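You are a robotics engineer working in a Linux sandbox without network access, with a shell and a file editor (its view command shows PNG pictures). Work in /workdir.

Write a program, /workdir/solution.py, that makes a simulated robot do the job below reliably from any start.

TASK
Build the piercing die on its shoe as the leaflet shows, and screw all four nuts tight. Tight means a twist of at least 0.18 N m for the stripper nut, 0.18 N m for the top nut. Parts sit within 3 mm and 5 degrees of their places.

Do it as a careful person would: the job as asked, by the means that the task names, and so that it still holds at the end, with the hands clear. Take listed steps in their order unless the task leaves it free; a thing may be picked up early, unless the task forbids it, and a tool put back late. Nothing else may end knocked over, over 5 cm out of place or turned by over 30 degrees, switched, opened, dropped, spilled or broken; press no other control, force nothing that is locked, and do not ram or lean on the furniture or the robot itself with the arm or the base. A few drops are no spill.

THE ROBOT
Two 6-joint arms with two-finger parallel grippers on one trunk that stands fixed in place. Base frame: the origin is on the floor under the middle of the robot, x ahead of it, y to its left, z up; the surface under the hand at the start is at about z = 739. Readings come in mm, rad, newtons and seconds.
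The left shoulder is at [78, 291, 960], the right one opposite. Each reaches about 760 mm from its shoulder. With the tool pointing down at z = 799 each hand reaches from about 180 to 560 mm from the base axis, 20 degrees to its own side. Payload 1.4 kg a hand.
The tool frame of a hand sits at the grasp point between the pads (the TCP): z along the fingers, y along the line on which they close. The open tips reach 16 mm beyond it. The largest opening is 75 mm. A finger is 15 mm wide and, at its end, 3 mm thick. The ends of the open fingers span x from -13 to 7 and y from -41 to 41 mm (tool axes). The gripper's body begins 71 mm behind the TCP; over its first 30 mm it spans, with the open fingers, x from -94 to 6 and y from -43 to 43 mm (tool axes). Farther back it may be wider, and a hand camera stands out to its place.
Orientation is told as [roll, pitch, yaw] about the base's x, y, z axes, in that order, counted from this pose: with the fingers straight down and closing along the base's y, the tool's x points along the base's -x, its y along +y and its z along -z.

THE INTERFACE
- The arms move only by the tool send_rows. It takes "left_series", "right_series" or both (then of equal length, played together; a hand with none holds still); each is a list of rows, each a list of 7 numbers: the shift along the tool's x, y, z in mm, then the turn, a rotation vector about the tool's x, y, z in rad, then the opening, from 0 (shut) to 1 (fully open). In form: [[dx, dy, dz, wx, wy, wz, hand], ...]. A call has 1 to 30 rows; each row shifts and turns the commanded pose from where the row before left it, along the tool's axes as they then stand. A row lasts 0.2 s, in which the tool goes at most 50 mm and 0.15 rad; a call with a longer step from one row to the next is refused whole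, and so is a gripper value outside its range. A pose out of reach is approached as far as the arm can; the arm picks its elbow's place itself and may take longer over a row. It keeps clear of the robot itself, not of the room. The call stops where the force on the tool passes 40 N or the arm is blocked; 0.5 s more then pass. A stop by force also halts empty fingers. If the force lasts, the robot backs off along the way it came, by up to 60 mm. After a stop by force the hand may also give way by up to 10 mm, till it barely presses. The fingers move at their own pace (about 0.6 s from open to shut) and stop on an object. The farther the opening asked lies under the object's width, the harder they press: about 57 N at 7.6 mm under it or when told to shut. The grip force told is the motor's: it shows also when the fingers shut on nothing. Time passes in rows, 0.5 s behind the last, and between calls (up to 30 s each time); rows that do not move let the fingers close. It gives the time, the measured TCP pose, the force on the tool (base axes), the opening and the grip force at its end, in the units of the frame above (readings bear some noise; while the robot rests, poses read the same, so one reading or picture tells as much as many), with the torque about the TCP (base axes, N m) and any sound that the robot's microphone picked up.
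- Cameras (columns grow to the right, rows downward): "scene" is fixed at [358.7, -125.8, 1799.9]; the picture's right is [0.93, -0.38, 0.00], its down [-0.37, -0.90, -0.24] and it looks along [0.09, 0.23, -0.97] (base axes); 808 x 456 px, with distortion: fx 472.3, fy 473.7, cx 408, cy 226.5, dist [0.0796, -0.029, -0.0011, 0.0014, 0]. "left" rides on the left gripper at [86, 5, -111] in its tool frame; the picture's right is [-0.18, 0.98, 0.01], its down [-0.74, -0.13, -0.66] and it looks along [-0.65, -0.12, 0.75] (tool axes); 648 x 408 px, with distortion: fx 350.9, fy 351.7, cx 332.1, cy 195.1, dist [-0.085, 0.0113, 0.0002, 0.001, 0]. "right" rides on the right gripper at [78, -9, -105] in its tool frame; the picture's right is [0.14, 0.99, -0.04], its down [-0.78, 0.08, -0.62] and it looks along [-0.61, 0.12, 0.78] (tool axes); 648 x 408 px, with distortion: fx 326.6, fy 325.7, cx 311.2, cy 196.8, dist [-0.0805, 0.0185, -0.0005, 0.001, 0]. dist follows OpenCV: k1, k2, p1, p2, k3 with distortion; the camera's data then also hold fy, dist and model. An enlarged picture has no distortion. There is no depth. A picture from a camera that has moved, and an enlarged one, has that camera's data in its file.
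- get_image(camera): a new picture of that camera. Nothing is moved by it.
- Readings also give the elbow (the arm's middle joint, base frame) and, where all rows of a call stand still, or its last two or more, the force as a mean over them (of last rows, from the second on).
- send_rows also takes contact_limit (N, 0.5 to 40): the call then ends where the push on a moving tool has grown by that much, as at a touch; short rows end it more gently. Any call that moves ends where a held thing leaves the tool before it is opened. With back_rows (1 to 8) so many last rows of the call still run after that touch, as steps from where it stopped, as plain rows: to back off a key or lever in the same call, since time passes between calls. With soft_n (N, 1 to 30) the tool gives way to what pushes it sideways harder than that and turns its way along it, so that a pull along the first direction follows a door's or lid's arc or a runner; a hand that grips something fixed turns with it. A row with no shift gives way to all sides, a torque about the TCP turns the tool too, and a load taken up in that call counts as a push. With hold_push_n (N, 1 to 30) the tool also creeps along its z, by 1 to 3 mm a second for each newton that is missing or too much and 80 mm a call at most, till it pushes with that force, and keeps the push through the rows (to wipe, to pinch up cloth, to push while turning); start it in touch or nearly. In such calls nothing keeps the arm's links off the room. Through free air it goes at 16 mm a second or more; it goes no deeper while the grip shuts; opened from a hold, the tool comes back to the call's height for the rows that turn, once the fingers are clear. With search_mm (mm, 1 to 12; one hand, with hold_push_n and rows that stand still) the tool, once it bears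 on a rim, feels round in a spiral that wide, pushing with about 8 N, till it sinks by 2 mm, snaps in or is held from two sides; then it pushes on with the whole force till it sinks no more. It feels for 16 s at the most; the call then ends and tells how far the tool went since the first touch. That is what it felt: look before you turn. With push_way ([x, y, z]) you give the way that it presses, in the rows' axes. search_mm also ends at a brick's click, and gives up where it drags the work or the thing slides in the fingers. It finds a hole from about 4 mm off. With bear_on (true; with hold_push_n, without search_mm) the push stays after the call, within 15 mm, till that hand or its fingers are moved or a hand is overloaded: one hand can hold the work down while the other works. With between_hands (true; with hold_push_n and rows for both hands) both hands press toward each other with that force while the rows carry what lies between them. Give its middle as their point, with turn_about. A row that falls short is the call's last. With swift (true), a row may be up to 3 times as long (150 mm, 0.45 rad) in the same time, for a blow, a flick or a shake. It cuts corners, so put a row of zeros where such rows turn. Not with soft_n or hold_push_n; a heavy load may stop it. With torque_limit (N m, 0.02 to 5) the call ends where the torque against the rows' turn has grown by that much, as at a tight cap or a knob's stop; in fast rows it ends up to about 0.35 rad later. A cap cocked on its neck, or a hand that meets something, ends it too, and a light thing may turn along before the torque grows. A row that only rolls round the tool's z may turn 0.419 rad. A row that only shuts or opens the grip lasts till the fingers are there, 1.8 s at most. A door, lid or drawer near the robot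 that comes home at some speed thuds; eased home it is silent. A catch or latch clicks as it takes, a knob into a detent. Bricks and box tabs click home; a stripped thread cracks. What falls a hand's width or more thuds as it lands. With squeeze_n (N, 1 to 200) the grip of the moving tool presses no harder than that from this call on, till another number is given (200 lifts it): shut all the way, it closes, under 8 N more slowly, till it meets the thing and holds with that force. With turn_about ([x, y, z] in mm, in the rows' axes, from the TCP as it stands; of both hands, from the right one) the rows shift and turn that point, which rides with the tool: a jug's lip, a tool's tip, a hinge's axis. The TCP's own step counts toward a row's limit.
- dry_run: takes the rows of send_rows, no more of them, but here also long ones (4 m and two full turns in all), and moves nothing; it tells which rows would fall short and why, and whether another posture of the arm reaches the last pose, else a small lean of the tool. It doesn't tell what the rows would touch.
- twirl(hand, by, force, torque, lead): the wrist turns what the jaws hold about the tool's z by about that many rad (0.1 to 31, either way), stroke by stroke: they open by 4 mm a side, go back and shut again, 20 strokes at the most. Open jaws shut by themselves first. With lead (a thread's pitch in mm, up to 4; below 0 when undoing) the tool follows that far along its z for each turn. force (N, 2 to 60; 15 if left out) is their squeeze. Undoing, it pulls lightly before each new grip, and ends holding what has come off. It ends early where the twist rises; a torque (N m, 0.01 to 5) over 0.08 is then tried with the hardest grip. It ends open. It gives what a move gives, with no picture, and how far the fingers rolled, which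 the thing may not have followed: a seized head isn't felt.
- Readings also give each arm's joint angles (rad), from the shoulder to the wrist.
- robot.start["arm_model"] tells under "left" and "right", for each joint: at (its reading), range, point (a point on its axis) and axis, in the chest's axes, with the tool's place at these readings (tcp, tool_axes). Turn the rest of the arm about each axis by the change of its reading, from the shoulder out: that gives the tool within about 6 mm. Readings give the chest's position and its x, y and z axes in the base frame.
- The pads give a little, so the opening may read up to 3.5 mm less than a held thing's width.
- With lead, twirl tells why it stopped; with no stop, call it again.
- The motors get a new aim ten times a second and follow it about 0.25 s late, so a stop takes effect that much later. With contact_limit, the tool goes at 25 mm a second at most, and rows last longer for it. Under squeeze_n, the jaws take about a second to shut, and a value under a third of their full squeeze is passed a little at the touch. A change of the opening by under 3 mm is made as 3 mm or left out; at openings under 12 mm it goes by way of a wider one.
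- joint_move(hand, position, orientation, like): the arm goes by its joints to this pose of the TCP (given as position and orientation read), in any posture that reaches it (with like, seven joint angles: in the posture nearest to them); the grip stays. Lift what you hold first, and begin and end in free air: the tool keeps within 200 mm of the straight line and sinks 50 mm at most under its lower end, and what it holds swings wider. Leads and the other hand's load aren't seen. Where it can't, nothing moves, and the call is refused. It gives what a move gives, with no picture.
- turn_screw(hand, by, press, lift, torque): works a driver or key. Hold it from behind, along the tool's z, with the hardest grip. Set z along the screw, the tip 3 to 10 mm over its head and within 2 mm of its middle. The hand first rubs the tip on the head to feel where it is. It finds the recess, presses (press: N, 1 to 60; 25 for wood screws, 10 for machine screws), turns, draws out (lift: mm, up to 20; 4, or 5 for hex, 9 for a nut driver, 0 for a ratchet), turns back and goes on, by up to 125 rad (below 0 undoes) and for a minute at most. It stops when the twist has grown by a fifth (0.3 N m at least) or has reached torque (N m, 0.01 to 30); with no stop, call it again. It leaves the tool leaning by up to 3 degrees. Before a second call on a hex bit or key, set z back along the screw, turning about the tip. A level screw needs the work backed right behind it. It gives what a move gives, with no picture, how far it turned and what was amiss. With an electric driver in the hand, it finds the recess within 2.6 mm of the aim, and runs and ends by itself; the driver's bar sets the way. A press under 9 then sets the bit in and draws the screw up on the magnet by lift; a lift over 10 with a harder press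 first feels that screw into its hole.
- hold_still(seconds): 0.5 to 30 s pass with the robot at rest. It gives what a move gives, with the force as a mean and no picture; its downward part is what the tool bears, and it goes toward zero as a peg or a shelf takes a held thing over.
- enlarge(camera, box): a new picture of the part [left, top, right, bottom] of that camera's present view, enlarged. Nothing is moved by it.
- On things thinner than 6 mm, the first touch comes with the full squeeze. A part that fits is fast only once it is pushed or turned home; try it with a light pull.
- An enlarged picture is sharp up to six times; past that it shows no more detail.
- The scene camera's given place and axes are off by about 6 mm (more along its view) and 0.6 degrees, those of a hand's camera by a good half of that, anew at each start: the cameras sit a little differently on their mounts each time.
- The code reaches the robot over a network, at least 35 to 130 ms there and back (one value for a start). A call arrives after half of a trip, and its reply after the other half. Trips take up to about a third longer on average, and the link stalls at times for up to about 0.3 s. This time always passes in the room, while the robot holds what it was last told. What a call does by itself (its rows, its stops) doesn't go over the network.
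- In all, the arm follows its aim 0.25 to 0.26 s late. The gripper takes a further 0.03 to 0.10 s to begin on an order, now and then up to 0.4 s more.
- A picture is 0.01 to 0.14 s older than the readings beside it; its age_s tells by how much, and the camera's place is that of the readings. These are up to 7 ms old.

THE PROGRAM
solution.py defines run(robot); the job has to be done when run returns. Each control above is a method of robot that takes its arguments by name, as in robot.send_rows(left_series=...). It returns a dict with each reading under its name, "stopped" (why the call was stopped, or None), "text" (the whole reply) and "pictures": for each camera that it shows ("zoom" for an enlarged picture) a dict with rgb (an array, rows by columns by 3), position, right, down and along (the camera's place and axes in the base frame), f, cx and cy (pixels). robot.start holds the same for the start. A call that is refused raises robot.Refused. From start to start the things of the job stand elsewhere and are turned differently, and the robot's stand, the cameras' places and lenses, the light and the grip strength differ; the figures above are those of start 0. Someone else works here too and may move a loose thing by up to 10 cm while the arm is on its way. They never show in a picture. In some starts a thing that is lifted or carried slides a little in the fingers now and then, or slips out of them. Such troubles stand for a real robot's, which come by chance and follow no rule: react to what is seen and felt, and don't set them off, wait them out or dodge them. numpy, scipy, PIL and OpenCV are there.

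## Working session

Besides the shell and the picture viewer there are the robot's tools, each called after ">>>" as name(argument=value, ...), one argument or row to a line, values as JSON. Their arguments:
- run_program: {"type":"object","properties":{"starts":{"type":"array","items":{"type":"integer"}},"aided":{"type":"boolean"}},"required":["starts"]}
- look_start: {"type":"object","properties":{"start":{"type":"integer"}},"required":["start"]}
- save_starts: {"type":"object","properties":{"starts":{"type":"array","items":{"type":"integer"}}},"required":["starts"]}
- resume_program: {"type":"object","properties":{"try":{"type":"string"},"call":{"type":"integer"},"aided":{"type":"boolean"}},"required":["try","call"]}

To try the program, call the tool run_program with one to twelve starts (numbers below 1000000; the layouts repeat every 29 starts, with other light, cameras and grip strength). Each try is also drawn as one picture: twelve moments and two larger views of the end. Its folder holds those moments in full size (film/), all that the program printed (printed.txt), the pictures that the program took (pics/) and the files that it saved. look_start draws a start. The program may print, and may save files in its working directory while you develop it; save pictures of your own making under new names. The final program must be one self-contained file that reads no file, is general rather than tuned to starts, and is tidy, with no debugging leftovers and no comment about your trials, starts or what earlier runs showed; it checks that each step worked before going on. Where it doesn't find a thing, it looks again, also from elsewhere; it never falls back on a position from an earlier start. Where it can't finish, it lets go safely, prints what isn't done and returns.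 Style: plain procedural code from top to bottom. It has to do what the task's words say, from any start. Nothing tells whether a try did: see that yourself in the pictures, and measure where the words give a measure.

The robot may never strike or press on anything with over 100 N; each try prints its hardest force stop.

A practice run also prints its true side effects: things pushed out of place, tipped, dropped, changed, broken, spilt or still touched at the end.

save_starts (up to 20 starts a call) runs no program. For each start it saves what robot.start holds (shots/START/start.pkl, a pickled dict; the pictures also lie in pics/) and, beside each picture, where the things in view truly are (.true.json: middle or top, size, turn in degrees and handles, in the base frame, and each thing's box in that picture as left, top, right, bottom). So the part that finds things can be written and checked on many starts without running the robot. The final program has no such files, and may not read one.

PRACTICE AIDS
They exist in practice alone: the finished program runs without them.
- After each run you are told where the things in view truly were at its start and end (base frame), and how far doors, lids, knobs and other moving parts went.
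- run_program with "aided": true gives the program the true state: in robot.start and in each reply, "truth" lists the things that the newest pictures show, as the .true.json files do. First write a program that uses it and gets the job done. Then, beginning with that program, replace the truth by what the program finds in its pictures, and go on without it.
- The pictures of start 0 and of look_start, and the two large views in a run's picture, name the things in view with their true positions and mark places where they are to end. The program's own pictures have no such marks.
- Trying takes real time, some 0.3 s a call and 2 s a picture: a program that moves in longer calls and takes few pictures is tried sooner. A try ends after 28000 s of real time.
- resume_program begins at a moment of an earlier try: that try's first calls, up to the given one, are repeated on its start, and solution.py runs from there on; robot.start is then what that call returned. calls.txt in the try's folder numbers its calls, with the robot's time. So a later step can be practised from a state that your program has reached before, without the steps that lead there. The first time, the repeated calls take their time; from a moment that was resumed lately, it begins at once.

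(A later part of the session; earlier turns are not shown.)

```bash
cd /workdir && cat src/40_vision.py
```

```text
# ------------------------------------------------------------------ seeing

def camera_pose(picture):
    return frame(picture['position'], np.array([picture['right'], picture['down'], picture['along']]).T)


def make_view(picture, arm=None):
    """A picture without distortion, with the camera's true pose."""
    lens = np.array([[picture['f'], 0, picture['cx']], [0, picture.get('fy', picture['f']), picture['cy']], [0, 0, 1.]])
    rgb = picture['rgb']
    if 'dist' in picture:
        maps = cv2.initUndistortRectifyMap(lens, np.array(picture['dist'], float), None, lens, rgb.shape[1::-1], cv2.CV_32FC1)
        rgb = cv2.remap(rgb, *maps, cv2.INTER_CUBIC, borderMode=cv2.BORDER_REPLICATE)
    view = Record(rgb=rgb, lens=lens, pose=camera_pose(picture), tool=None, levels={})
    if arm:
        view.tool, view.opening = arm.pose, arm.opening
        view.pose = arm.pose @ arm.mount @ inverse(arm.reading @ arm.told_mount) @ view.pose
    view.pose[:3, :3] = rotation(rotation_vector(view.pose))
    return view


def smoothed(view, blur):
    if blur not in view.levels:
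        view.levels[blur] = cv2.GaussianBlur(view.rgb.astype(np.float32), (0, 0), .7 * blur)
    return view.levels[blur]


def pixels(lens, points):
    return points[..., :2] / points[..., 2:] * np.diag(lens)[:2] + lens[:2, 2]


def sample(image, places):
    return cv2.remap(image, places.astype(np.float32), None, cv2.INTER_LINEAR, borderMode=cv2.BORDER_REPLICATE)


def box_corners(thing, margin=0.):
    solids = solids_of(thing)
    long, wide = solids[:, 2:4].max(0) + margin
    return carry(thing.pose, [(x, y, z) for x in (long, -long) for y in (wide, -wide) for z in (0, solids[:, 6].max())])


def look(arm, points):
    """An enlarged view of these points from the hand's camera; the whole picture if they are out of it."""
    height, width = arm.picture_size
    seen = carry(inverse(arm.pose @ arm.mount), points)
    seen[:, 2] = np.maximum(seen[:, 2], 5)
    spread = np.minimum((seen[:, :2] ** 2).sum(1) / seen[:, 2] ** 2, 1.5)
    seen[:, :2] *= (1 + arm.distortion[0] * spread + arm.distortion[1] * spread ** 2)[:, None]
    places = pixels(arm.lens, seen)
    middle = (places.min(0) + places.max(0)) / 2
    half = np.maximum(places.max(0) - middle, [width / 9, height / 9])
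    box = np.clip(np.r_[middle - half, middle + half], 0, [width, height] * 2).astype(int)
    if min(box[2:] - box[:2]) < 30:
        return make_view(world.robot.get_image(camera=arm.hand)['pictures'][arm.hand], arm)
    return make_view(world.robot.enlarge(camera=arm.hand, box=box.tolist())['pictures']['zoom'], arm)


def red_outline(view, spring):
    """The view with only the redness left and the gaps between a spring's coils closed."""
    red, green, blue = smoothed(view, 2).transpose(2, 0, 1)
    redness = np.clip((red - np.maximum(green, blue) - 1.5 * np.maximum(green - blue, 0)) / (red + green + blue + 20) - .04, 0, .12)
    gap = 2 * int(2.2 * view.lens[0, 0] / length(spring.pose[:3, 3] - view.pose[:3, 3])) + 1
    closed = cv2.morphologyEx((1600 * redness).astype(np.uint8), cv2.MORPH_CLOSE, cv2.getStructuringElement(cv2.MORPH_ELLIPSE, (gap, gap)))
    return Record(**{**vars(view), 'rgb': np.dstack([closed] * 3), 'levels': {}})


def outline(x, y, long, wide, radius, z, step):
    """Points round a rounded rectangle, anticlockwise, and the outline's direction at each."""
    points, ways = [], []
    count = max(3, round(radius * np.pi / 2 / step))
    for quarter, signs in enumerate(((1, 1), (-1, 1), (-1, -1), (1, -1))):
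        centre = np.array([x + signs[0] * (long - radius), y + signs[1] * (wide - radius), z])
        angles = (quarter + (np.arange(count) + .5) / count) * np.pi / 2
        side = 2 * ((long, wide)[quarter % 2] - radius)
        straight = round(side / step / 1.5)
        along = np.r_[np.zeros(count), (np.arange(straight) + .5) / max(straight, 1) * side]
        angles = np.r_[angles, np.full(straight, (quarter + 1) * np.pi / 2)]
        ways.append(np.stack([-np.sin(angles), np.cos(angles), 0 * angles], 1))
        points.append(centre + radius * np.stack([np.cos(angles), np.sin(angles), 0 * angles], 1) + along[:, None] * ways[-1])
    return np.vstack(points), np.vstack(ways)


PRISM_FACES = np.array([[np.cos(a), np.sin(a), 0] for a in np.arange(16) * np.pi / 8] + [UP, -UP])


def solid_hull(solid, grow):
    x, y, long, wide, radius, foot, top, chamfer = solid
    sides = PRISM_FACES[:16, :2]
    return PRISM_FACES, np.r_[sides @ [x, y] + abs(sides) @ [long - radius, wide - radius] + .98 * radius, top, -foot] + grow


def hand_hulls(opening):
    hulls = [(np.vstack([np.eye(3), -np.eye(3)]), np.array([9, 62, -61, 95, 62, 120.]))]
    for side in (1, -1):
        for (z0, front0, thick0), (z1, front1, thick1) in zip(FINGER[:3], FINGER[1:]):
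            slope, taper = (front1 - front0) / (z1 - z0), (thick1 - thick0) / (z1 - z0)
            faces = np.array([[1, 0, 0], [-1, 0, slope], [0, -side, 0], [0, side, -taper], UP, -UP])
            limits = np.array([FINGER_BACK, slope * z0 - front0, -opening / 2, opening / 2 + thick0 - taper * z0, z0, -z1])
            hulls.append((faces, limits + length(faces)))
    return hulls


def hidden(points, eye, hulls):
    """Which points have one of the convex hulls between them and the eye."""
    covered = np.zeros(len(points), bool)
    for faces, limits in hulls:
        rates = (eye - points) @ faces.T
        rates[abs(rates) < 1e-9] = 1e-9
        reach = (limits - points @ faces.T) / rates
        covered |= np.where(rates < 0, reach, 0).max(1, initial=0) < np.where(rates > 0, reach, 1).min(1, initial=1)
    return covered


def model_edges(form, eye, step):
    """Points on the edges of a shape that an eye sees, with the edges' directions, at nominal size."""
    parts = []
    for x, y, long, wide, radius, foot, top, chamfer in form.solids:
        parts.append(outline(x, y, long - chamfer, wide - chamfer, radius - chamfer, top, step))
        points, ways = outline(x, y, long, wide, radius, foot, step)
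        facing = (unit(eye - points)[:, :2] * ways[:, 1::-1]) @ [1, -1] > .1
        parts.append((points[facing], ways[facing]))
        heights = np.arange(foot + step / 2, top - chamfer, step)
        for corner in {(sx * (long - radius), sy * (wide - radius)) for sx in (1, -1) for sy in (1, -1)}:
            sight = eye[:2] - [x, y] - corner
            for side in (1, -1) if length(sight) > 1.5 * radius else ():
                angle = np.arctan2(sight[1], sight[0]) + side * np.arccos(radius / length(sight))
                outward = np.array([np.cos(angle), np.sin(angle)])
                if min(outward * corner) > -1e-6:
                    parts.append((np.r_[radius * outward + corner + [x, y], 0] + np.outer(heights, UP), np.outer(0 * heights - side, UP)))
    for x, y, diameter, z in form.holes:
        points, ways = outline(x, y, diameter / 2, diameter / 2, diameter / 2, z, .7 * step)
        parts.append((points, -ways))
    points, ways = (np.vstack(group) for group in zip(*parts))
    seen = ~hidden(points, eye, [solid_hull(solid, -.15) for solid in form.solids])
    return points[seen], ways[seen]


def in_sight(view, points, others=()):
    """Which points lie in the picture, with neither the fingers nor other things before them."""
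    height, width = view.rgb.shape[:2]
    eye = view.pose[:3, 3]
    seen = carry(inverse(view.pose), points)
    places = pixels(view.lens, seen)
    clear = (seen[:, 2] > 10) & (places > 4).all(1) & (places < [width - 5, height - 5]).all(1)
    blinds = [] if view.tool is None else [(view.tool, hand_hulls(view.opening))]
    middle = points.mean(0)
    spread = length(points - middle).max() / length(middle - eye)
    for other in others:
        size = np.hypot(other.shape.radius, other.shape.top / 2) * world.scale
        sight = carry(other.pose, other.shape.top * world.scale / 2 * UP) - eye
        if length(unit(sight) - unit(middle - eye)) < spread + size / length(sight):
            blinds.append((other.pose, [solid_hull(solid, .8) for solid in solids_of(other)]))
    for pose, hulls in blinds:
        back = inverse(pose)
        clear[clear] = ~hidden(carry(back, points[clear]), carry(back, eye), hulls)
    return clear


def visible_edges(view, thing, pose, others, step):
    points, ways = model_edges(thing.shape, carry(inverse(pose), view.pose[:3, 3]) / world.scale, step)
    points = points * world.scale
    clear = in_sight(view, carry(pose, points), others)
    return points[clear], ways[clear]


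def edge_pixels(view, pose, points, ways):
    """Where edge points fall in the picture, and the edges' normals there."""
    relative = inverse(view.pose) @ pose
    places = pixels(view.lens, carry(relative, points))
    along = unit(pixels(view.lens, carry(relative, points + .01 * ways)) - places)
    return places, along[:, ::-1] * [-1, 1]


def crossings(view, places, normals, reach):
    """Edges of the picture along each normal within reach (pixels): their offsets and how clear they are."""
    blur = int(np.clip(round(reach / 7), 1, 4))
    steps = np.arange(-np.ceil(reach / blur) - 1.5, np.ceil(reach / blur) + 1.6, .5) * blur
    lines = places[:, None] + steps[None, :, None] * normals[:, None]
    beside = normals[:, None, ::-1] * [blur, -blur]
    before, on, after = (sample(smoothed(view, blur), lines + side * beside) for side in (-1, 0, 1))
    profile = (before + on + after) / 3
    slope = length(profile[:, 2:] - profile[:, :-2])
    low, middle, high = slope[:, :-2], slope[:, 1:-1], slope[:, 2:]
    peak = (middle > low) & (middle >= high)
    offsets = steps[2:-2] + peak * blur * .25 * (low - high) / np.minimum(low - 2 * middle + high, -1e-6)
    doubt = (1.5 + .05 * profile[:, 2:-2].mean(2)) ** 2 + 1.5 * length(after - before)[:, 2:-2] ** 2
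    return offsets, peak * middle ** 2 / (middle ** 2 + doubt) * np.sqrt(middle / (middle.max(1, keepdims=True) + 1e-6))


def fit_edges(views, edges_in, pose, spread, reaches, expected=None):
    """Draws a model's edges onto those of the pictures, from coarse to fine reaches (mm).

    spread is the uncertainty of the expected pose: shift and turn along its own axes.
    Gives the pose, the share of the edges that were found, their number and the pose's covariance.
    """
    expected = pose if expected is None else expected
    prior = np.diag(1 / np.array(spread, float) ** 2)
    for reach in reaches:
        found = []
        for view in views:
            points, ways = edges_in(view, pose)
            if len(points) > 5:
                places, normals = edge_pixels(view, pose, points, ways)
                per_mm = view.lens[0, 0] / length(carry(pose, points.mean(0)) - view.pose[:3, 3])
                span = max(2.5, reach * per_mm)
                found.append((view, points, places, normals, per_mm, span, *crossings(view, places, normals, span)))
        if not found:
            return Record(pose=expected, share=0., count=0, covariance=np.linalg.inv(prior))
        for narrow in np.geomspace(2, 6, 4):
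            error = inverse(expected) @ pose
            matrix, vector = prior.copy(), -prior @ np.r_[error[:3, 3], rotation_vector(error)]
            support = []
            for view, points, places, normals, per_mm, span, offsets, clarity in found:
                relative = inverse(view.pose) @ pose
                seen = carry(relative, points)
                misses = offsets - ((pixels(view.lens, seen) - places) * normals).sum(1)[:, None]
                weights = clarity * np.exp(-.5 * (misses / max(.5, span / narrow)) ** 2)
                total = weights.sum(1)
                slopes = normals * np.diag(view.lens)[:2]
                slopes = np.c_[slopes, -(slopes * seen[:, :2]).sum(1) / seen[:, 2]] / seen[:, 2:] @ relative[:3, :3]
                jacobian = np.c_[slopes, np.cross(points, slopes)]
                trust = total / (total + .15) / (.4 ** 2 + (.2 * per_mm) ** 2 + (.5 * span / narrow) ** 2)
                matrix += jacobian.T @ (jacobian * trust[:, None])
                vector += jacobian.T @ (trust * (weights * misses).sum(1) / (total + 1e-9))
                support.append(np.minimum(1.5 * total, 1))
            step = np.linalg.solve(matrix, vector)
            pose = pose @ frame(step[:3], rotation(step[3:]))
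    support = np.concatenate(support)
    return Record(pose=pose, share=support.mean(), count=len(support), covariance=np.linalg.inv(matrix))


def fit_thing(views, thing, spread, reaches=(3, 1.5, .8), start=None):
    others = obstacles(thing)
    step = 1.5 if thing.shape.radius < 30 else 2.5
    return fit_edges(views, lambda view, pose: visible_edges(view, thing, pose, others, step),
                     thing.pose if start is None else start, spread, reaches, thing.pose)


def edge_field(image):
    """The direction of the picture's edges as a doubled angle, of length 1 where they are clear."""
    across, down = (cv2.Sobel(image, cv2.CV_32F, *order, scale=1 / 8) for order in ((1, 0), (0, 1)))
    xx, yy, xy = ((a * b).sum(2) for a, b in ((across, across), (down, down), (across, down)))
    return np.dstack([xx - yy, 2 * xy]) / (xx + yy + (1.5 + .05 * image.mean(2)) ** 2)[..., None]


def doubled(normals):
    return np.stack([normals[:, 0] ** 2 - normals[:, 1] ** 2, 2 * normals[:, 0] * normals[:, 1]], 1).astype(np.float32)


def search_picture(view, thing, reach, rolls=(0,), depths=(1,), grain=1.):
    """The pose, shifted across the line of sight by up to reach, at which a thing's edges match best."""
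    eye = view.pose[:3, 3]
    sight = carry(thing.pose, thing.shape.top * world.scale / 2 * UP) - eye
    shrink = min(1., length(sight) / view.lens[0, 0] / grain)
    small = cv2.resize(view.rgb, None, fx=shrink, fy=shrink, interpolation=cv2.INTER_AREA).astype(np.float32)
    span = int(reach * shrink * view.lens[0, 0] / length(sight)) + 1
    field = cv2.GaussianBlur(edge_field(cv2.GaussianBlur(small, (0, 0), .6)), (0, 0), 1)
    field = np.pad(field, ((2 * span,) * 2, (2 * span,) * 2, (0, 0)))
    points, ways = visible_edges(view, thing, thing.pose, obstacles(thing), 3 * grain)
    best, best_pose = 0, thing.pose
    for roll in rolls:
        for depth in depths:
            pose = shifted(turned(thing.pose, roll * unit(sight), eye), (depth - 1) * sight)
            places, normals = edge_pixels(view, pose, points, ways)
            scores = np.zeros((2 * span + 1,) * 2, np.float32)
            for (column, row), way in zip(((places + .5) * shrink).astype(int) + span, doubled(normals)):
                if 0 <= column < small.shape[1] + 2 * span and 0 <= row < small.shape[0] + 2 * span:
                    scores += field[row:row + 2 * span + 1, column:column + 2 * span + 1] @ way
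            if scores.max() > best:
                offset = (np.array(np.unravel_index(scores.argmax(), scores.shape))[::-1] - span) / shrink
                ray = view.pose[:3, :3].T @ sight
                ray = view.pose[:3, :3] @ (ray / ray[2] + np.r_[offset / view.lens[0, 0], 0])
                best, best_pose = scores.max(), turned(pose, np.cross(unit(sight), unit(ray)), eye)
    return best_pose
```

```bash
cd /workdir && cat src/50_calib.py src/55_survey.py src/60_plan.py
```

```text
# ------------------------------------------------------------- calibration

JOINT_DOUBT = np.array([.025, .015, .02, .06, .03, .03])
MOUNT_DOUBT = np.array([3.5, 3.5, 3.5, .005, .005, .005])


def start_up(robot):
    cv2.setNumThreads(1)
    vars(world).update(robot=robot, scale=1., table=739., things=[], sightings=[])
    for hand in HANDS:
        arms[hand] = Record(hand=hand, offset=np.zeros(6), mount_error=np.zeros(6), held=None, grip=FULL_OPENING, fingers=None, tare=0.)
    take_readings(robot.start)
    for hand, arm in arms.items():
        picture = robot.start['pictures'][hand]
        view = make_view(picture)
        arm.command = arm.reading
        arm.aim, arm.lens, arm.distortion, arm.picture_size = arm.pose, view.lens, picture['dist'], view.rgb.shape[:2]
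        arm.mount = arm.told_mount = inverse(arm.reading) @ view.pose


def other_arm(arm):
    return arms[HANDS[arm.hand == 'left']]


def bearing(arm, place):
    return np.arctan2(*(place - SHOULDERS[arm.hand])[1::-1])


def viewpoint(arm, place, yaw, tilt, height):
    """The tool's pose, so high over a place, from which its camera sees the place clear of the fingers."""
    axes = tool_axes(yaw, tilt)
    window = np.array([40., 0., 16.])
    sight = axes @ (window - arm.mount[:3, 3])
    return frame(place - axes @ window + sight * (height + (axes @ window)[2]) / sight[2], axes)


def park(arm):
    side = np.sign(SHOULDERS[arm.hand][1])
    arm.grip = 0. if arm.held else FULL_OPENING
    goal = frame([270, 430 * side, world.table + 230], tool_axes(.5 * side, .15))
    if length(difference(arm.aim, goal)[:3]) > 30:
        travel(arm, goal, 45)


def solve_calibration():
    """Fits both arms' joint offsets and camera mounts, the shoe's pose and the parts' size to all sightings of the shoe."""
    shoe = world.shoe
    doubt = np.r_[JOINT_DOUBT, MOUNT_DOUBT, JOINT_DOUBT, MOUNT_DOUBT, 30, 30, 10, .3, .05]
    for _ in range(6):
        values = np.concatenate([np.r_[arm.offset, arm.mount_error] for arm in arms.values()] + [[0, 0, world.table - 739, 0, world.scale - 1]])
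        matrix, vector = np.diag(1 / doubt ** 2), -values / doubt ** 2
        for hand, joints, seen in world.sightings:
            arm, first = arms[hand], 12 * HANDS.index(hand)
            tool, rates = kinematics(hand, joints + arm.offset)
            camera = tool @ arm.mount
            found = camera @ frame(seen[:3, 3] * world.scale, seen[:3, :3])
            jacobian = np.zeros((6, 29))
            jacobian[:, first:first + 6] = rates
            jacobian[:3, first:first + 6] += np.cross(rates[3:].T, found[:3, 3] - tool[:3, 3]).T
            jacobian[:3, first + 6:first + 9] = jacobian[3:, first + 9:first + 12] = tool[:3, :3]
            jacobian[:3, first + 9:first + 12] = np.cross(tool[:3, :3].T, found[:3, 3] - camera[:3, 3]).T
            jacobian[[0, 1, 2, 5], [24, 25, 26, 27]] = -1
            jacobian[:3, 28] = camera[:3, :3] @ seen[:3, 3]
            noise = np.array([.9, .9, .9, .005, .005, .004])
            miss = difference(found, shoe.pose) / noise
            jacobian /= noise[:, None]
            trust = 1 / max(1, length(miss) / 5)
            matrix += trust * jacobian.T @ jacobian
            vector += trust * jacobian.T @ miss
        for first, arm in zip((6, 18), arms.values()):
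            if arm.fingers:
                lever = arm.mount[:3, :3] @ arm.fingers.place
                jacobian = np.hstack([np.eye(3), np.cross(np.eye(3), lever).T])
                matrix[first:first + 6, first:first + 6] += jacobian.T @ arm.fingers.trust @ jacobian
                vector[first:first + 6] -= jacobian.T @ arm.fingers.trust @ (arm.mount[:3, 3] + lever)
        step = np.linalg.solve(matrix, vector)
        for first, arm in zip((0, 12), arms.values()):
            aim = motor_pose(arm, arm.aim)
            arm.offset = arm.offset + step[first:first + 6]
            arm.mount_error = arm.mount_error + step[first + 6:first + 12]
            arm.mount = stepped(arm.told_mount, arm.mount_error)
            arm.aim, arm.pose = true_pose(arm, aim), true_pose(arm, arm.reading)
        shoe.pose = stepped(shoe.pose, np.r_[step[24:27], 0, 0, step[27]])
        world.table, world.scale = shoe.pose[2, 3], world.scale + step[28]


def finger_edges(opening):
    """Points on the outline that the camera sees of the fingers, and its directions."""
    points, ways = [], []
    for side in (1, -1):
        back = [(FINGER_BACK, side * (opening / 2 + thick), z) for z, _, thick in FINGER[:4]]
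        front = [(x, side * (opening / 2), z) for z, x, _ in FINGER[:4]]
        for line in (np.array(back), np.array(front)):
            for start, end in zip(line, line[1:]):
                points += list(np.linspace(start, end, 14)[1:-1])
                ways += [unit(end - start)] * 12
    return np.array(points), np.array(ways)


def sight_fingers(arm, views):
    """Finds the fingers' outline in views with different backgrounds."""
    for view in views:
        view.pose = inverse(view.tool) @ view.pose
    fits = [fit_edges(views, lambda view, pose: finger_edges(view.opening), frame([0, y, z]), [3, 3, 3, .002, .002, .002], (3, 1.5, .8), frame())
            for y in (-2, 2) for z in (-3, 3)]
    found = max(fits, key=lambda fit: fit.share)
    if found.share > .35:
        arm.fingers = Record(place=carry(inverse(arm.mount), found.pose[:3, 3]), trust=np.linalg.inv(20 * found.covariance[:3, :3] + .1 * np.eye(3)))
    return found


def sight_shoe(arm, first):
    """Measures the shoe from where the hand is and adds that to the calibration."""
    shoe = world.shoe
    view = look(arm, box_corners(shoe, 70 if first else 25))
    if first:
        start = search_picture(view, shoe, 80, np.linspace(-.16, .16, 9), (.9, .95, 1, 1.05, 1.1), 2.)
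    else:
        start = search_picture(view, shoe, 25, (-.04, 0, .04), (.97, 1, 1.03), 1.5)
    found = fit_thing([view], shoe, [40, 40, 40, .15, .15, .15], (6, 3, 1.5, .8), start)
    if found.share > .45 and found.count > 150:
        seen = inverse(arm.pose @ arm.mount) @ found.pose
        world.sightings.append((arm.hand, joints_of(arm.hand, arm.reading), frame(seen[:3, 3] / world.scale, seen[:3, :3])))
        solve_calibration()
    return found


def calibrate(arm):
    """Looks at the shoe from many sides, to learn where the hand and its camera truly are."""
    stations = [(0, .1, 190), (-.6, -.15, 150), (-1.2, .3, 140), (-1.7, -.1, 180), (-1.6, .15, 130), (-.7, .45, 150),
                (0, -.2, 130), (.1, .5, 130), (.7, .05, 200), (1.2, .4, 150), (1.7, .1, 130), (1.3, -.2, 160), (.5, .2, 130)]
    count = lambda: sum(hand == arm.hand for hand, _, _ in world.sightings)
    for turn, tilt, height in stations:
        middle = carry(world.shoe.pose, [0, 0, 22])
        goal = within_reach(arm, viewpoint(arm, middle, bearing(arm, middle) + turn, tilt, height))
        while clearance(goal[None], body_points(arm), [])[0] < 135:
            goal = within_reach(arm, shifted(goal, 10 * UP))
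        travel(arm, goal, 45)
        sight_shoe(arm, count() < 2)
    if count() < 6:
        raise Unfinished('the %s camera does not make out the shoe' % arm.hand)
    views = []
    for opening, shift in ((FULL_OPENING, 0), (45, -30), (FULL_OPENING, -30)):
        arm.grip = opening
        glide(arm, within_reach(arm, shifted(arm.aim, [shift, 0, 0])), rest=4)
        views.append(look(arm, carry(arm.pose, finger_edges(opening + 10)[0] + [0, 0, 6])))
    sight_fingers(arm, views)
    solve_calibration()


# ---------------------------------------------------------- finding things

def view_over(arm, place, turn=0., height=165.):
    """Moves to where the hand's camera looks down on a place as steeply as it can."""
    for tilt in np.arange(0, .65, .1):
        goal = viewpoint(arm, place, .5 * bearing(arm, place) + turn, tilt, height)
        if joint_margin(arm, goal) > 0:
            break
    park(other_arm(arm))
    arm.grip = FULL_OPENING
    travel(arm, within_reach(arm, goal), 45)


def whole_view(arm):
    return make_view(world.robot.get_image(camera=arm.hand)['pictures'][arm.hand], arm)


def sweep_bench(arm):
    """Views of the arm's half of the bench."""
    side = np.sign(SHOULDERS[arm.hand][1])
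    views = []
    for x, y in ((290, 80), (440, 80), (600, 80), (600, 360), (440, 360), (290, 360)):
        view_over(arm, np.array([x, y * side, world.table]))
        views.append(whole_view(arm))
    return views

# ---------------------------------------------------------- choosing grasps

TILTS = np.radians(np.arange(-10, 56, 5))
YAWS = np.radians(np.arange(0, 360, 10))
HALF_TURN = upright((0, 0, 0), np.pi)


def grasp_frames(grip):
    """The tool's poses in a part's frame for one of its grips, by yaw and tilt."""
    x, y, height, _, closing = grip
    yaws = YAWS if closing is None else [closing, closing + np.pi]
    tilted = np.array([frame(axes=tool_axes(0, tilt)) @ frame(-TIP - [6 * np.sin(tilt), 0, 0]) for tilt in TILTS])
    return np.array([upright(np.array([x, y, height]) * world.scale, yaw) for yaw in yaws])[:, None] @ tilted


def pose_costs(arm, poses, opening, rise, things):
    """How awkward each pose is, and the same one higher by rise; infinite where it cannot be taken."""
    margin = np.minimum(joint_margin(arm, poses), joint_margin(arm, shifted(poses, rise * UP)))
    room, far_room = np.zeros(margin.shape), np.zeros(margin.shape)
    balls = hand_points(arm, opening)
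    usable = (margin > .02) & (poses[..., 2, :3] @ TIP + poses[..., 2, 3] > world.table - .5)
    far_room[usable] = clearance(poses[usable], balls[balls[:, 3] > 0], things)
    room[far_room > 0] = clearance(shifted(poses[far_room > 0], 3 * UP), balls[balls[:, 3] == 0], things, bench=False)
    costs = 6 * np.exp(-margin / .08) + 10 * np.exp(-room / 2.5) + 6 * np.exp(-far_room / 6)
    return np.where(room > .5, costs, np.inf)


def clockwise_room(costs):
    """How far the hand can turn clockwise from each yaw."""
    free = np.array([np.roll(costs < 9, count, 0) for count in range(len(YAWS))])
    return np.cumprod(free, 0)[1:].sum(0) * YAWS[1]


def lift_for(thing):
    """How far a part is drawn straight up when it is taken."""
    return 37 if thing.kind in ('guide pillar', 'headed punch') else 15


def best_grasp(thing, goal, rise, fetching=False):
    """The hand and grasp with which a thing is best taken to a goal and lowered onto it by rise, or None."""
    best = None
    form = thing.shape
    for rank, grip in enumerate(form.grips + form.handles * fetching):
        frames = grasp_frames(grip)
        width = grip[3] * world.scale
        opening = min(FULL_OPENING, width + 18)
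        for arm in arms.values():
            taking = pose_costs(arm, thing.pose @ frames, opening, lift_for(thing), world.things) + 6 * (TILTS - .1) ** 2 + min(rank, 1)
            for end in [] if np.isinf(taking).all() else [goal] if form.circular else [goal, goal @ HALF_TURN]:
                giving = pose_costs(arm, end @ frames, width + 3, rise, obstacles(thing))
                if thing.kind.endswith('nut') and not fetching:
                    sweep = clockwise_room(giving)
                    giving = np.where(sweep > 1, giving + 8 * np.exp(-sweep), np.inf)
                total = giving + (taking.min(0) if form.circular else taking)
                give, tilt = np.unravel_index(total.argmin(), total.shape)
                hold = frames[taking[:, tilt].argmin() if form.circular else give, tilt]
                if total.min() < (best.cost if best else np.inf):
                    best = Record(cost=total.min(), arm=arm, thing=thing, frame=hold, width=width, opening=opening,
                                  goal=end @ frames[give, tilt] @ inverse(hold))
    return best


def best_strokes(nut):
    """The hand, its pose from the nut's foot and the sweep with which a nut is best turned."""
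    grip = nut.shape.grips[0]
    frames = grasp_frames(grip)
    plans = []
    for arm in arms.values():
        costs = pose_costs(arm, shifted(frames, nut.pose[:3, 3] - 6 * UP), grip[3] * world.scale + 9, 22, obstacles(nut))
        sweeps = clockwise_room(costs)
        worth = sweeps - 3 * (TILTS - .15) ** 2
        best = np.unravel_index(worth.argmax(), worth.shape)
        plans.append(Record(worth=worth[best], arm=arm, frame=frames[best], sweep=sweeps[best]))
    return max(plans, key=lambda plan: plan.worth)


def free_spots(thing, poses):
    """Those of the poses on the bench at which a thing keeps clear of all others, and their room."""
    long, wide, radius = solids_of(thing)[0, 2:5]
    rim = np.vstack([outline(0, 0, long * part, wide * part, radius * part, 0, 8)[0] for part in (1, .5)])
    room = clearance(poses, np.c_[rim, np.zeros(len(rim))], obstacles(thing), bench=False)
    return poses[room > 8], room[room > 8]


def nearest_shoulder(places):
    return np.min([length((places - shoulder)[..., :2]) for shoulder in SHOULDERS.values()], 0)


def best_relay(thing, goal, rise):
    """A grasp that takes a thing to a free spot from which it can be taken to its goal, or None."""
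    places = [(x, y, world.table) for x in range(280, 560, 20) for y in range(-340, 350, 20)
              if cv2.pointPolygonTest(world.bench, (x, y), True) > thing.shape.radius / 3 - 10]
    spots, room = free_spots(thing, np.array([upright(place, yaw) for place in places for yaw in YAWS[:1 if thing.shape.circular else 18:3]]))
    costs = length(spots[:, :2, 3] - [370, 0]) - 6 * room + 40 * abs(spots[:, 1, 0])
    start, best = thing.pose, None
    for _ in range(25):
        if not np.isfinite(costs).any() or best and best.cost < 14:
            break
        spot = spots[costs.argmin()]
        costs[(length(spots[:, :2, 3] - spot[:2, 3]) < 50) & (spots[:, 0, 0] == spot[0, 0])] = np.inf
        first = best_grasp(thing, spot, 15, True)
        thing.pose = spot
        second = first and best_grasp(thing, goal, rise)
        thing.pose = start
        if second and (not best or first.cost + second.cost < best.cost):
            first.cost += second.cost
            best = first
    return best
```

```bash
cd /workdir && cat src/70_handle.py src/80_job.py
```

```text
# --------------------------------------------------------- handling parts

HOME = 1.7


def steer(arm, goal, tolerance=1.5, tries=3, step=15.):
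    """Brings the tool itself, not only its aim, to a goal nearby."""
    for attempt in range(tries):
        miss = difference(arm.pose, goal)
        if length(miss[:3]) < tolerance and length(miss[3:]) < .012 * tolerance:
            break
        glide(arm, stepped(arm.aim, miss * (.7 if attempt else 1)), step)


def lower(arm, distance, step=4.):
    glide(arm, shifted(arm.aim, -distance * UP), step, rest=2)


def push_of(arm):
    return arm.force[2] - arm.tare


def ease(arm, force):
    """Takes back the push on the work till it is at most that."""
    for _ in range(4):
        if push_of(arm) > force:
            lower(arm, -max(2, (push_of(arm) - force + 2) / 1.5))


def rise_over(arm, thing):
    """Draws the fingers straight up till they are clear of a thing."""
    rise = top_of(thing) + 20 - carry(arm.pose, TIP)[2]
    glide(arm, within_reach(arm, shifted(arm.aim, max(rise, 10) * UP)))


def let_go(arm):
    thing = arm.held
    ease(arm, 5)
    arm.held = None
    set_grip(arm, arm.width + 7)
    rise_over(arm, thing)


def measure(arm, thing, spread, reach=8.):
    """Looks for a thing near its expected pose and fits its edges."""
    view = look(arm, box_corners(thing, reach + 2))
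    if thing.kind == 'die spring':
        view = red_outline(view, thing)
    start = search_picture(view, thing, reach, grain=.5 if thing.shape.radius < 30 else .8)
    return fit_thing([view], thing, spread, start=start)


def level(pose):
    return upright(pose[:3, 3], yaw_of(pose))


def locate(arm, thing, reach=8.):
    """Measures a thing that stands on the bench or on the die; tells whether it was seen."""
    found = measure(arm, thing, [reach, reach, 3, 1e-4, 1e-4, 1e-4 if thing.shape.circular else .1], reach)
    if found.share > .35:
        thing.pose = level(found.pose)
    return found.share > .35


def pick(grasp):
    arm, thing = grasp.arm, grasp.thing
    park(other_arm(arm))
    over = top_of(thing) - carry(thing.pose @ grasp.frame, TIP)[2]
    arm.grip = grasp.opening
    travel(arm, within_reach(arm, shifted(thing.pose @ grasp.frame, (over + 30) * UP)))
    for reach, height in ((22, over + 5), (5, 0)):
        if not locate(arm, thing, reach):
            raise Missing(thing)
        steer(arm, within_reach(arm, shifted(thing.pose @ grasp.frame, height * UP)), 2.5)
    locate(arm, thing, 5)
    steer(arm, thing.pose @ grasp.frame, 1.4, 5)
    hold = inverse(arm.pose) @ thing.pose
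    set_grip(arm, 0, squeeze_n=200)
    if not -5 < arm.opening - grasp.width < 2 or arm.opening < .5 * grasp.width:
        set_grip(arm, grasp.opening)
        rise_over(arm, thing)
        raise Missing(thing)
    arm.held, arm.hold, arm.width = thing, between_pads(hold, grasp), grasp.width
    glide(arm, shifted(arm.aim, lift_for(thing) * UP), 8, rest=2)
    arm.tare = arm.force[2]
    check_hold(arm, True)


def between_pads(hold, grasp):
    """A part's pose in the tool's frame once the pads have closed on it and lined it up."""
    point = carry(grasp.frame, TIP)
    normal = hold[:3, :3] @ grasp.frame[:3, 1]
    hold = turned(hold, np.cross(normal, [0, 1, 0]), carry(hold, point))
    return shifted(hold, [0, -carry(hold, point)[1], 0])


def check_hold(arm, fresh=False):
    """Looks at the held part and takes note where it has moved in the fingers."""
    thing = arm.held
    found = measure(arm, thing, [.7, .7, .7, .01, .01, 1e-4 if thing.shape.circular else .01], 4)
    eye = (arm.pose @ arm.mount)[:3, 3]
    ends = carry(inverse(thing.pose), box_corners(thing))
    before, after = (carry(pose, ends) - eye for pose in (thing.pose, found.pose))
    if fresh or length(np.cross(after, unit(before))).max() > .7:
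        arm.hold, thing.pose = inverse(arm.pose) @ found.pose, found.pose


def set_down(arm, goal):
    """Stands the held part on the bench."""
    travel(arm, shifted(goal @ inverse(arm.hold), 14 * UP))
    lower(arm, 3)
    arm.tare = arm.force[2]
    for _ in range(8):
        if push_of(arm) < 5:
            lower(arm, 4)
    check_hold(arm)
    arm.held.pose = level(arm.held.pose)
    let_go(arm)


def fitted(kind=None):
    return [thing for thing in world.things if thing.seat is not None and kind in (None, thing.kind)]


def sight_die(arm, base, reach=7.):
    """Measures the part that the next one goes on, and with it all that is built so far."""
    base.pose = level(base.pose)
    found = measure(arm, base, [reach, reach, 3, .006, .006, .004 * reach], reach)
    seen = found.share > .4 and found.count > 30
    shoe = (found.pose if seen else base.pose) @ inverse(base.seat)
    for thing in fitted():
        thing.pose = shoe @ thing.seat
    return seen


def approach(arm, base, entry):
    """Carries the held part over its place, by way of a stop at the side if it hides the die."""
    goal = lambda: shifted(level(base.pose) @ entry @ inverse(arm.hold), 18 * UP)
    aside = 0.
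    if arm.held.shape.radius > 60:
        aside = 60 * np.sign(goal()[:3, 1] @ (SHOULDERS[arm.hand] - goal()[:3, 3]))
    travel(arm, within_reach(arm, goal() @ frame([0, aside, 0])))
    check_hold(arm)
    if not sight_die(arm, base, 18):
        raise Missing(world.shoe)
    if aside:
        steer(arm, goal() @ frame([0, .6 * aside, 0]), tries=1)
        sight_die(arm, base)


def peck(arm, line, top, bottom, sway):
    """Lifts the part to a height on a line and sets it down along it, taking up the arm's slack from one side."""
    side = sway * np.cross(UP, unit((line[:3, 3] - SHOULDERS[arm.hand]) * [1, 1, 0]))
    lifted = shifted(arm.aim, max(0, line[2, 3] + top - 2 - arm.aim[2, 3]) * UP)
    path = [arm.aim, lifted, shifted(line, top * UP + side), shifted(line, (top - 4) * UP), shifted(line, bottom * UP)]
    play(arm, paced(path, 6, .1), 2)


def miss_of(arm, base, seat):
    """The move that would take the held part to its seat, by sight."""
    sight_die(arm, base)
    check_hold(arm)
    return difference(arm.held.pose, base.pose @ seat)


def push_home(arm, base, seat, push):
    """Slides the held part down to its seat, no harder than it takes; gives what it still misses."""
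    for force in sorted({min(push, limit) for limit in (8, 16, 24, 30)}):
        for _ in range(14):
            if push_of(arm) > force:
                break
            lack = difference(base.pose @ seat, arm.held.pose)[2]
            lower(arm, np.clip(max(lack + 2, (force + 2 - push_of(arm)) / 1.8), 2, 3 + (32 - push_of(arm)) / 4))
        if force > 20:
            ease(arm, 15)
        miss = miss_of(arm, base, seat)
        if -miss[2] < HOME:
            break
    return miss


def insert(arm, base, seat, entry, push):
    """Sets the held part on its place again and again, corrected by sight, and slides it down wherever it sinks in."""
    thing = arm.held
    approach(arm, base, seat @ frame(entry * UP))
    line = stepped(base.pose @ seat @ inverse(arm.hold), difference(arm.pose, arm.aim))
    peck(arm, line, entry + 16, entry + 7, 3)
    arm.tare = arm.force[2]
    miss = miss_of(arm, base, seat)
    line = shifted(line, (miss[2] + entry + 7) * UP)
    caught, depth = entry, min(push, 10) / 2
    for attempt in range(60):
        gain = max(.4, 1 / (1 + attempt / 2), 1 - 2.5 / (length(miss[:2]) + .1))
        turn = gain * miss[3:] * [.5, .5, 0 if thing.shape.circular else 1]
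        line = shifted(turned(line, turn, carry(line, arm.hold[:3, 3])), gain * miss[:3] * [1, 1, 0])
        inside = caught < entry - 6
        wobble = inside * .012 * (attempt % 3) * np.array([np.cos(2.4 * attempt), np.sin(2.4 * attempt), 0])
        pivot = carry(line, arm.hold[:3, 3]) + (entry - caught) * UP
        peck(arm, turned(line, wobble, pivot), caught + (5 if inside else 8), caught - depth, 0 if inside else 3)
        miss = miss_of(arm, base, seat)
        log('  peck', attempt, caught, depth, deg(-miss).round(1), (arm.force - arm.tare * UP).round(0))
        if thing.kind.endswith('nut'):
            if length(miss[:2]) < 1.2 and push_of(arm) > 3:
                return
        elif -miss[2] < caught - 2.5 and length(miss[:2]) < 2.5:
            miss = push_home(arm, base, seat, push)
            if -miss[2] < HOME:
                return
            caught = -miss[2] if -miss[2] < entry - 6 else entry
            continue
        sight = thing.pose[:3, 3] - (arm.pose @ arm.mount)[:3, 3]
        miss[:3] -= np.clip(miss[2] + caught - .3, -1, 1) * sight / sight[2]
        depth += np.clip((min(push, 10) - push_of(arm)) / 3, -2, 2)
    raise Unfinished('the %s does not go onto its place' % thing.kind)


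# -------------------------------------------------------------------- nuts

PITCH = 1.
TIGHT = .3


def swing(arm, nut, angle, sink=0., pace=.2):
    """Turns the hand about a nut's axis."""
    axis = nut.pose[:3, 3] + (arm.aim - arm.pose)[:3, 3]
    parts = gentle(3 + int(abs(angle) / pace))
    play(arm, [shifted(turned(arm.aim, part * angle * UP, axis), -part * sink * UP) for part in parts], 1, swift=True)


def start_nut(arm, base, seat, entry):
    """Sets the held nut on its stud and turns it till it holds against a light pull."""
    nut = arm.held
    for _ in range(6):
        insert(arm, base, seat, entry, 6)
        angles = np.arange(.1, 2.6, .1)
        poses = np.array([turned(arm.pose, -angle * UP, nut.pose[:3, 3]) for angle in angles])
        sweep = max(.8, .1 * np.cumprod(np.isfinite(pose_costs(arm, poses, arm.width, 0, obstacles(nut)))).sum() - .1)
        swing(arm, nut, -sweep, pace=.12)
        lower(arm, -3 - max(0, push_of(arm)) / 1.5)
        miss = miss_of(arm, base, seat)
        log('  pull', sweep, deg(-miss).round(1), push_of(arm), arm.torque)
        if -miss[2] < entry + .5 and length(miss[:2]) < 2.5:
            lower(arm, 3)
            return
    raise Unfinished('the %s does not take its thread' % nut.kind)


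def stroke(arm, nut, sweep, squeeze, pace):
    """Grips a nut, turns it clockwise and lets go; gives the twist at the end."""
    set_grip(arm, 0, 1, squeeze_n=squeeze)
    if abs(arm.opening - arm.width + 1) > 4:
        set_grip(arm, arm.width + 10)
        rise_over(arm, nut)
        raise Missing(nut)
    swing(arm, nut, -sweep, PITCH * sweep / (2 * np.pi), pace)
    twist = arm.torque[2]
    log('  stroke', deg(difference(arm.aim, arm.pose)).round(1), arm.force, arm.torque, arm.opening)
    set_grip(arm, arm.width + 10, 1)
    return twist


def screw_down(nut, base, home):
    """Runs a started nut down to its seat with a light grip and tightens it with a hard one."""
    plan = best_strokes(nut)
    arm = plan.arm
    park(other_arm(arm))
    arm.width = nut.shape.grips[0][3] * world.scale
    arm.grip = arm.width + 10
    start = lambda: shifted(plan.frame, nut.pose[:3, 3])
    travel(arm, within_reach(arm, shifted(start(), 25 * UP)))
    if not sight_die(arm, base, 18):
        raise Missing(world.shoe)
    steer(arm, shifted(start(), 15 * UP), 2)
    for _ in range(int(75 / plan.sweep)):
        sight_die(arm, base)
        steer(arm, start(), 2.2)
        if stroke(arm, nut, plan.sweep, 30, .2) > .16:
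            nut.seat[2, 3] = home
            swing(arm, nut, .7)
            sight_die(arm, base)
            steer(arm, turned(start(), (.7 - plan.sweep) * UP, nut.pose[:3, 3]), 2)
            if stroke(arm, nut, .55, 60, .08) > TIGHT:
                rise_over(arm, nut)
                return arm
            swing(arm, nut, plan.sweep - .15, pace=.25)
        else:
            nut.seat[2, 3] = max(home, nut.seat[2, 3] - PITCH * plan.sweep / (2 * np.pi))
            swing(arm, nut, plan.sweep, pace=.25)
    rise_over(arm, nut)
    raise Unfinished('the %s does not come tight' % nut.kind)

# ----------------------------------------------------------------- the job

def loose(kind):
    return [thing for thing in world.things if thing.kind == kind and thing.seat is None]


def choose_grasp(kind, goal, rise):
    """The best grasp on a loose part of a kind; a part that lies awkwardly is first brought nearer."""
    for _ in range(3):
        grasps = [grasp for grasp in (best_grasp(thing, goal, rise) for thing in loose(kind)) if grasp]
        best = min(grasps, key=lambda grasp: grasp.cost, default=None)
        if best and best.cost < 9:
            break
        relays = [grasp for grasp in (best_relay(thing, goal, rise) for thing in loose(kind)) if grasp]
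        relay = min(relays, key=lambda grasp: grasp.cost, default=None)
        if not relay or best and best.cost < relay.cost + 3:
            break
        pick(relay)
        set_down(relay.arm, relay.goal)
    if not best:
        raise Unfinished('no %s can be reached' % kind)
    return best


def fit_part(step, place):
    base = fitted(step.base)[0]
    home = frame(np.array([place, 0, step.home]) * world.scale)
    short = 4.5 * (step.kind == 'headed punch')
    entry = (step.entry - step.home) * world.scale - short
    grasp = choose_grasp(step.kind, shifted(level(base.pose) @ home, short * UP), entry + 14)
    arm, thing = grasp.arm, grasp.thing
    seat = inverse(level(base.pose)) @ grasp.goal
    pick(grasp)
    if step.kind.endswith('nut'):
        start_nut(arm, base, seat, entry)
        let_go(arm)
        thing.seat = base.seat @ shifted(seat, (entry - 1.5) * UP)
        thing.pose = world.shoe.pose @ thing.seat
        arm = screw_down(thing, base, (base.seat @ home)[2, 3])
    else:
        insert(arm, base, seat, entry, step.push)
        let_go(arm)
        thing.seat = base.seat @ shifted(seat, -short * UP)
    return arm, thing
```

```bash
cd /workdir && cat dev/hooks.py dev/ed.py dev/sh.py tmp/sv.py tmp/exp.py
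```

```text
# development hooks: logging, truth, pictures
import glob,pickle,time,os,sys,traceback
for _f in sorted(glob.glob(SRC+'/*.py')): exec(compile(open(_f).read(),_f,'exec'))
np.set_printoptions(precision=2,suppress=True,linewidth=200)
from PIL import Image
D=Record(calls=0,log=None,truth={},clock=0,npic=0,save=True,t0=time.time(),lastreply=None,verbose=False)
def log(*a):
    if D.log is None: D.log=open('log.txt','w')
    print('[%d %.0f]'%(D.calls,D.clock),*[round(float(x),2) if isinstance(x,(float,np.floating)) else x for x in a],file=D.log,flush=True)
def deg(d): return np.r_[d[:3],np.degrees(d[3:])]
STD=('stopped','text','clock','chest position','chest axes','pictures','truth','arm_model')
class Wrap:
    def __init__(s,r): s.r=r;s.start=r.start;s.Refused=r.Refused
    def __getattr__(s,n):
        def f(**k):
            D.calls+=1
            r=getattr(s.r,n)(**k)
            D.clock=r.get('clock',D.clock)
            if 'truth' in r: D.truth=r['truth']
            ex={a:b for a,b in r.items() if a not in STD and not a.startswith(('left_','right_')) and 'joints allow' not in a}
            if 'left_position' in r: D.lastreply=r
            if r.get('stopped') or (ex and n not in('enlarge','get_image')): log('  !',n,r.get('stopped'),ex)
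            return r
        return f
def draw(view,edges):
    im=(255*(view.rgb/255.)**.7).astype(np.uint8)
    for p in edges:
        q=np.round(p).astype(int)
        if 0<=q[0]<im.shape[1]-1 and 0<=q[1]<im.shape[0]-1: im[q[1]:q[1]+2,q[0]:q[0]+2]=(255,0,255)
    return im
def sheet(ims,name,cols=3):
    ims=[cv2.resize(i,ims[0].shape[1::-1]) for i in ims]
    while len(ims)%cols: ims.append(ims[0]*0)
    Image.fromarray(np.vstack([np.hstack(ims[i:i+cols]) for i in range(0,len(ims),cols)])).save(name)
def snap(view,edges,label):
    D.npic+=1
    if D.save:
        os.makedirs('dbg',exist_ok=True)
        im=draw(view,edges);cv2.putText(im,'%d %s'%(D.npic,label),(4,14),0,.5,(255,255,0),1)
        cv2.imwrite('dbg/%04d.jpg'%D.npic,im[...,::-1],[1,88])
    return D.npic
_fit_thing=fit_thing
def fit_thing(views,thing,spread,*a,**k):
    f=_fit_thing(views,thing,spread,*a,**k)
    if getattr(D,'quiet',0): return f
    ids=[]
    for v in views:
        p,w=visible_edges(v,thing,f.pose,obstacles(thing),2.)
        ids.append(snap(v,edge_pixels(v,f.pose,p,w)[0] if len(p) else [],'%s %.2f'%(thing.kind,f.share)))
    log('   fit',ids,thing.kind,'share',f.share,f.count,'d',deg(difference(thing.pose,f.pose)))
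    return f
_sight_fingers=sight_fingers
def sight_fingers(arm,views):
    f=_sight_fingers(arm,views)
    ids=[snap(v,edge_pixels(v,f.pose,*finger_edges(v.opening))[0],'fingers') for v in views]
    for v in views: v.levels={}
    if D.verbose: pickle.dump(views,open('fingers_%s.pkl'%arm.hand,'wb'))
    log('fingers',arm.hand,ids,f.share,f.pose[:3,3],np.sqrt(np.diag(f.covariance))[:3]);return f
def checkpoint(name):
    w={k:v for k,v in vars(world).items() if k!='robot'}
    pickle.dump((w,arms),open('state_%s.pkl'%name,'wb'));log('CHECKPOINT',name,'call',D.calls)
def restore(robot,path):
    w,a=pickle.load(open(path,'rb'));vars(world).update(w,robot=robot);arms.update(a);cv2.setNumThreads(1)
def truth_pose(t): return upright(t['centre'][:2]+[t['foot_top_z'][0]],np.radians(t['yaw']))
def truth_things(tr):
    L=[new_thing(t['name'].replace('die shoe','shoe'),truth_pose(t)) for t in tr]
    for k in('guide pillar','headed punch'):
        a,b=[t.pose[:3,3] for t in L if t.kind==k]
        L.append(new_thing('rack',upright(np.r_[(a+b)[:2]/2,L[0].pose[2,3]],np.arctan2(*(a-b)[1::-1]))))
    return L
def guarded(f):
    def run(robot):
        try: f(Wrap(robot))
        except Exception: log(traceback.format_exc());print('EXC',traceback.format_exc().splitlines()[-1])
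        log('end cpu',time.process_time(),'wall',time.time()-D.t0)
    return run

_travel=travel
def travel(arm,goal,*a,**k):
    _travel(arm,goal,*a,**k);log('   travel miss',deg(difference(goal,arm.pose)).round(1))
_steer=steer
def steer(arm,goal,*a,**k):
    n=D.calls;_steer(arm,goal,*a,**k);log('   steer',D.calls-n,deg(difference(goal,arm.pose)).round(1))
def sub(path,old,new,cnt=1):
    path='/workdir/'+path
    s=open(path).read();assert old in s,(path,old);open(path,'w').write(s.replace(old,new,cnt))
def func(path,name,new):
    """replace top-level def name by new text (or append)"""
    import re
    path='/workdir/'+path;s=open(path).read()
    m=re.search(r'^def %s\(.*?(?=^\S|\Z)'%name,s[:],re.S|re.M)
    if m:
        i=m.start();j=re.search(r'^[^\s)]',s[i+1+s[i:].index('\n'):],re.M);j=len(s) if j is None else i+1+s[i:].index('\n')+j.start()
        s=s[:i]+(new.strip('\n')+('\n\n\n' if j<len(s) else '\n') if new else '')+s[j:]
    else: s=s.rstrip('\n')+'\n\n\n'+new.strip('\n')+'\n'
    open(path,'w').write(s)
import sys,cv2,numpy as np
# usage: sh.py cols run id id run id ...
cols=int(sys.argv[1]);ims=[]
for a in sys.argv[2:]:
    if 'start' in a: run=a;continue
    for i in (range(int(a.split('-')[0]),int(a.split('-')[1])+1) if '-' in a else [int(a)]):
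        im=cv2.imread(f'/workdir/runs/{run}/dbg/{i:04d}.jpg');W,H=(648,408) if cols<4 else (486,306)
        s=min(W/im.shape[1],H/im.shape[0]);im=cv2.resize(im,None,fx=s,fy=s,interpolation=cv2.INTER_AREA)[:H,:W]
        ims.append(np.pad(im,((0,H-im.shape[0]),(0,W-im.shape[1]),(0,0))))
while len(ims)%cols: ims.append(ims[0]*0)
cv2.imwrite('/workdir/tmp/a.png',np.vstack([np.hstack(ims[i:i+cols]) for i in range(0,len(ims),cols)]))
SRC='/workdir/src'
exec(open('/workdir/dev/hooks.py').read())
D.quiet=1;log=print
def load(d):
    restore(None,d+'/state_cal.pkl');S=pickle.load(open(d+'/survey.pkl','rb'))
    for t in world.things: t.shape=SHAPES[t.kind]
    return S
DIRS=sorted(os.path.dirname(f) for f in glob.glob('/workdir/runs/*/survey.pkl'))
START=int(os.getcwd().split('start')[-1]) if 'start' in os.getcwd() else -1
class Timeout(Exception): pass
def tru(kind): return [(t['centre'],t['foot_top_z'],t.get('tilt'),t['yaw']) for t in D.truth if t['name']==kind]
def verify(arm,thing,ref):
    sight_die(arm,ref)
    f=measure(arm,thing,[3,3,5,.02,.02,.02],8)
    log('RESULT',thing.kind,(inverse(ref.pose)@f.pose)[:3,3]/world.scale,np.degrees(lean_of(inverse(ref.pose)@f.pose)),[t for t in tru(thing.kind) if length(t[0][:2]-f.pose[:2,3])<30],tru('die shoe'),'wall',round(time.time()-D.t0))
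def resume(robot,path):
    restore(robot,'/workdir/runs/'+path);take_readings(robot.start)
    for t in world.things: t.shape=SHAPES[t.kind]
ALL=[]
def note():
    for t in D.truth:
        if t['name'].replace('die shoe','shoe') in SHAPES and not any(u['name']==t['name'] and length(np.subtract(u['centre'],t['centre']))<8 for u in ALL): ALL.append(t)
_whole_view=whole_view
def whole_view(arm):
    v=_whole_view(arm);note();return v
def prelude(robot):
    start_up(robot);D.truth=robot.start['truth'];note()
    ts=[t for t in ALL if t['name']=='die shoe'][0]
    world.shoe=new_thing('shoe',truth_pose(ts));world.shoe.seat=frame();world.things=[world.shoe]
    for a in arms.values(): park(a)
    pic=robot.get_image(camera='scene')['pictures']['scene'];note();v=make_view(pic)
    P=pixels(v.lens,carry(inverse(v.pose),[(x,y,760) for x in(200,660) for y in(-250,300)]))
    box=np.clip(np.r_[P.min(0),P.max(0)],0,[808,456]*2).astype(int).tolist()
    scene=[v,make_view(robot.enlarge(camera='scene',box=box)['pictures']['zoom'])]
    for a in arms.values(): park(other_arm(a));calibrate(a)
    views=sweep_bench(arms['right'])+sweep_bench(arms['left'])
    G=world.shoe.pose@inverse(truth_pose(ts));world.G=G
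    ALL.sort(key=lambda t:t['name']!='die shoe');L=truth_things(ALL)[1:]
    for t in L: t.pose=G@t.pose
    world.things+=L
    sp=loose('stripper plate')[0];world.things.append(new_thing('stand',upright(np.r_[sp.pose[:2,3],world.table],yaw_of(sp.pose))))
    world.bench=cv2.convexHull(np.array([t.pose[:2,3] for t in world.things],np.float32))
    log('CAL',len(ALL),world.scale,max(ts['size'])/172,deg(difference(truth_pose(ts),world.shoe.pose)),len(world.sightings),[np.degrees(a.offset) for a in arms.values()])
    pickle.dump(dict(scene=scene,views=views,truth=ALL),open('survey.pkl','wb'));checkpoint('cal')
def refind_truth(thing):
    log('MISSING',thing.kind,thing.pose[:3,3],tru(thing.kind.replace('shoe','die shoe')))
    for a in arms.values():
        if a.held: raise Unfinished('die moved')
    arm=min(arms.values(),key=lambda a:length(a.pose[:3,3]-thing.pose[:3,3]));view_over(arm,np.r_[thing.pose[:2,3],world.table]);whole_view(arm)
    c=[t for t in D.truth if t['name']==thing.kind and all(length((world.G@truth_pose(t)-u.pose)[:2,3])>10 for u in obstacles(thing) if u.kind==thing.kind)]
    log('  candidates',c)
    if not c: raise Unfinished('lost')
    t=min(c,key=lambda t:length(t['centre'][:2]-thing.pose[:2,3]))
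    if (t.get('tilt') or 0)>10: raise Unfinished('lying')
    thing.pose=world.G@truth_pose(t);thing.seat=None
def steps(which,limit):
    for i,n in which:
        st=STEPS[i];base=fitted(st.base)[0]
        for x in sorted(st.places,key=lambda x:-carry(base.pose,[x,0,0])[0])[len(fitted(st.kind)):n]:
            for att in range(4):
                if time.time()-D.t0>limit: return
                try:
                    arm,thing=fit_part(st,x);verify(arm,thing,base);checkpoint('%d_%d'%(i,len(fitted(st.kind))));break
                except Missing as m: refind_truth(m.args[0])
            else: return
_pick=pick
def pick(g):
    log('GRASP',g.thing.kind,g.arm.hand,g.cost,round(np.degrees(np.arccos(-(g.thing.pose@g.frame)[2,2]))),g.width);_pick(g)
    log('PICKED',g.arm.opening,g.arm.force,g.arm.torque,deg(difference(inverse(g.frame),g.arm.hold)).round(1),tru(g.thing.kind))
_peck=peck
def peck(*a):
    if time.time()-D.t0>D.hard: raise Timeout()
    _peck(*a)
D.hard=1e9
```

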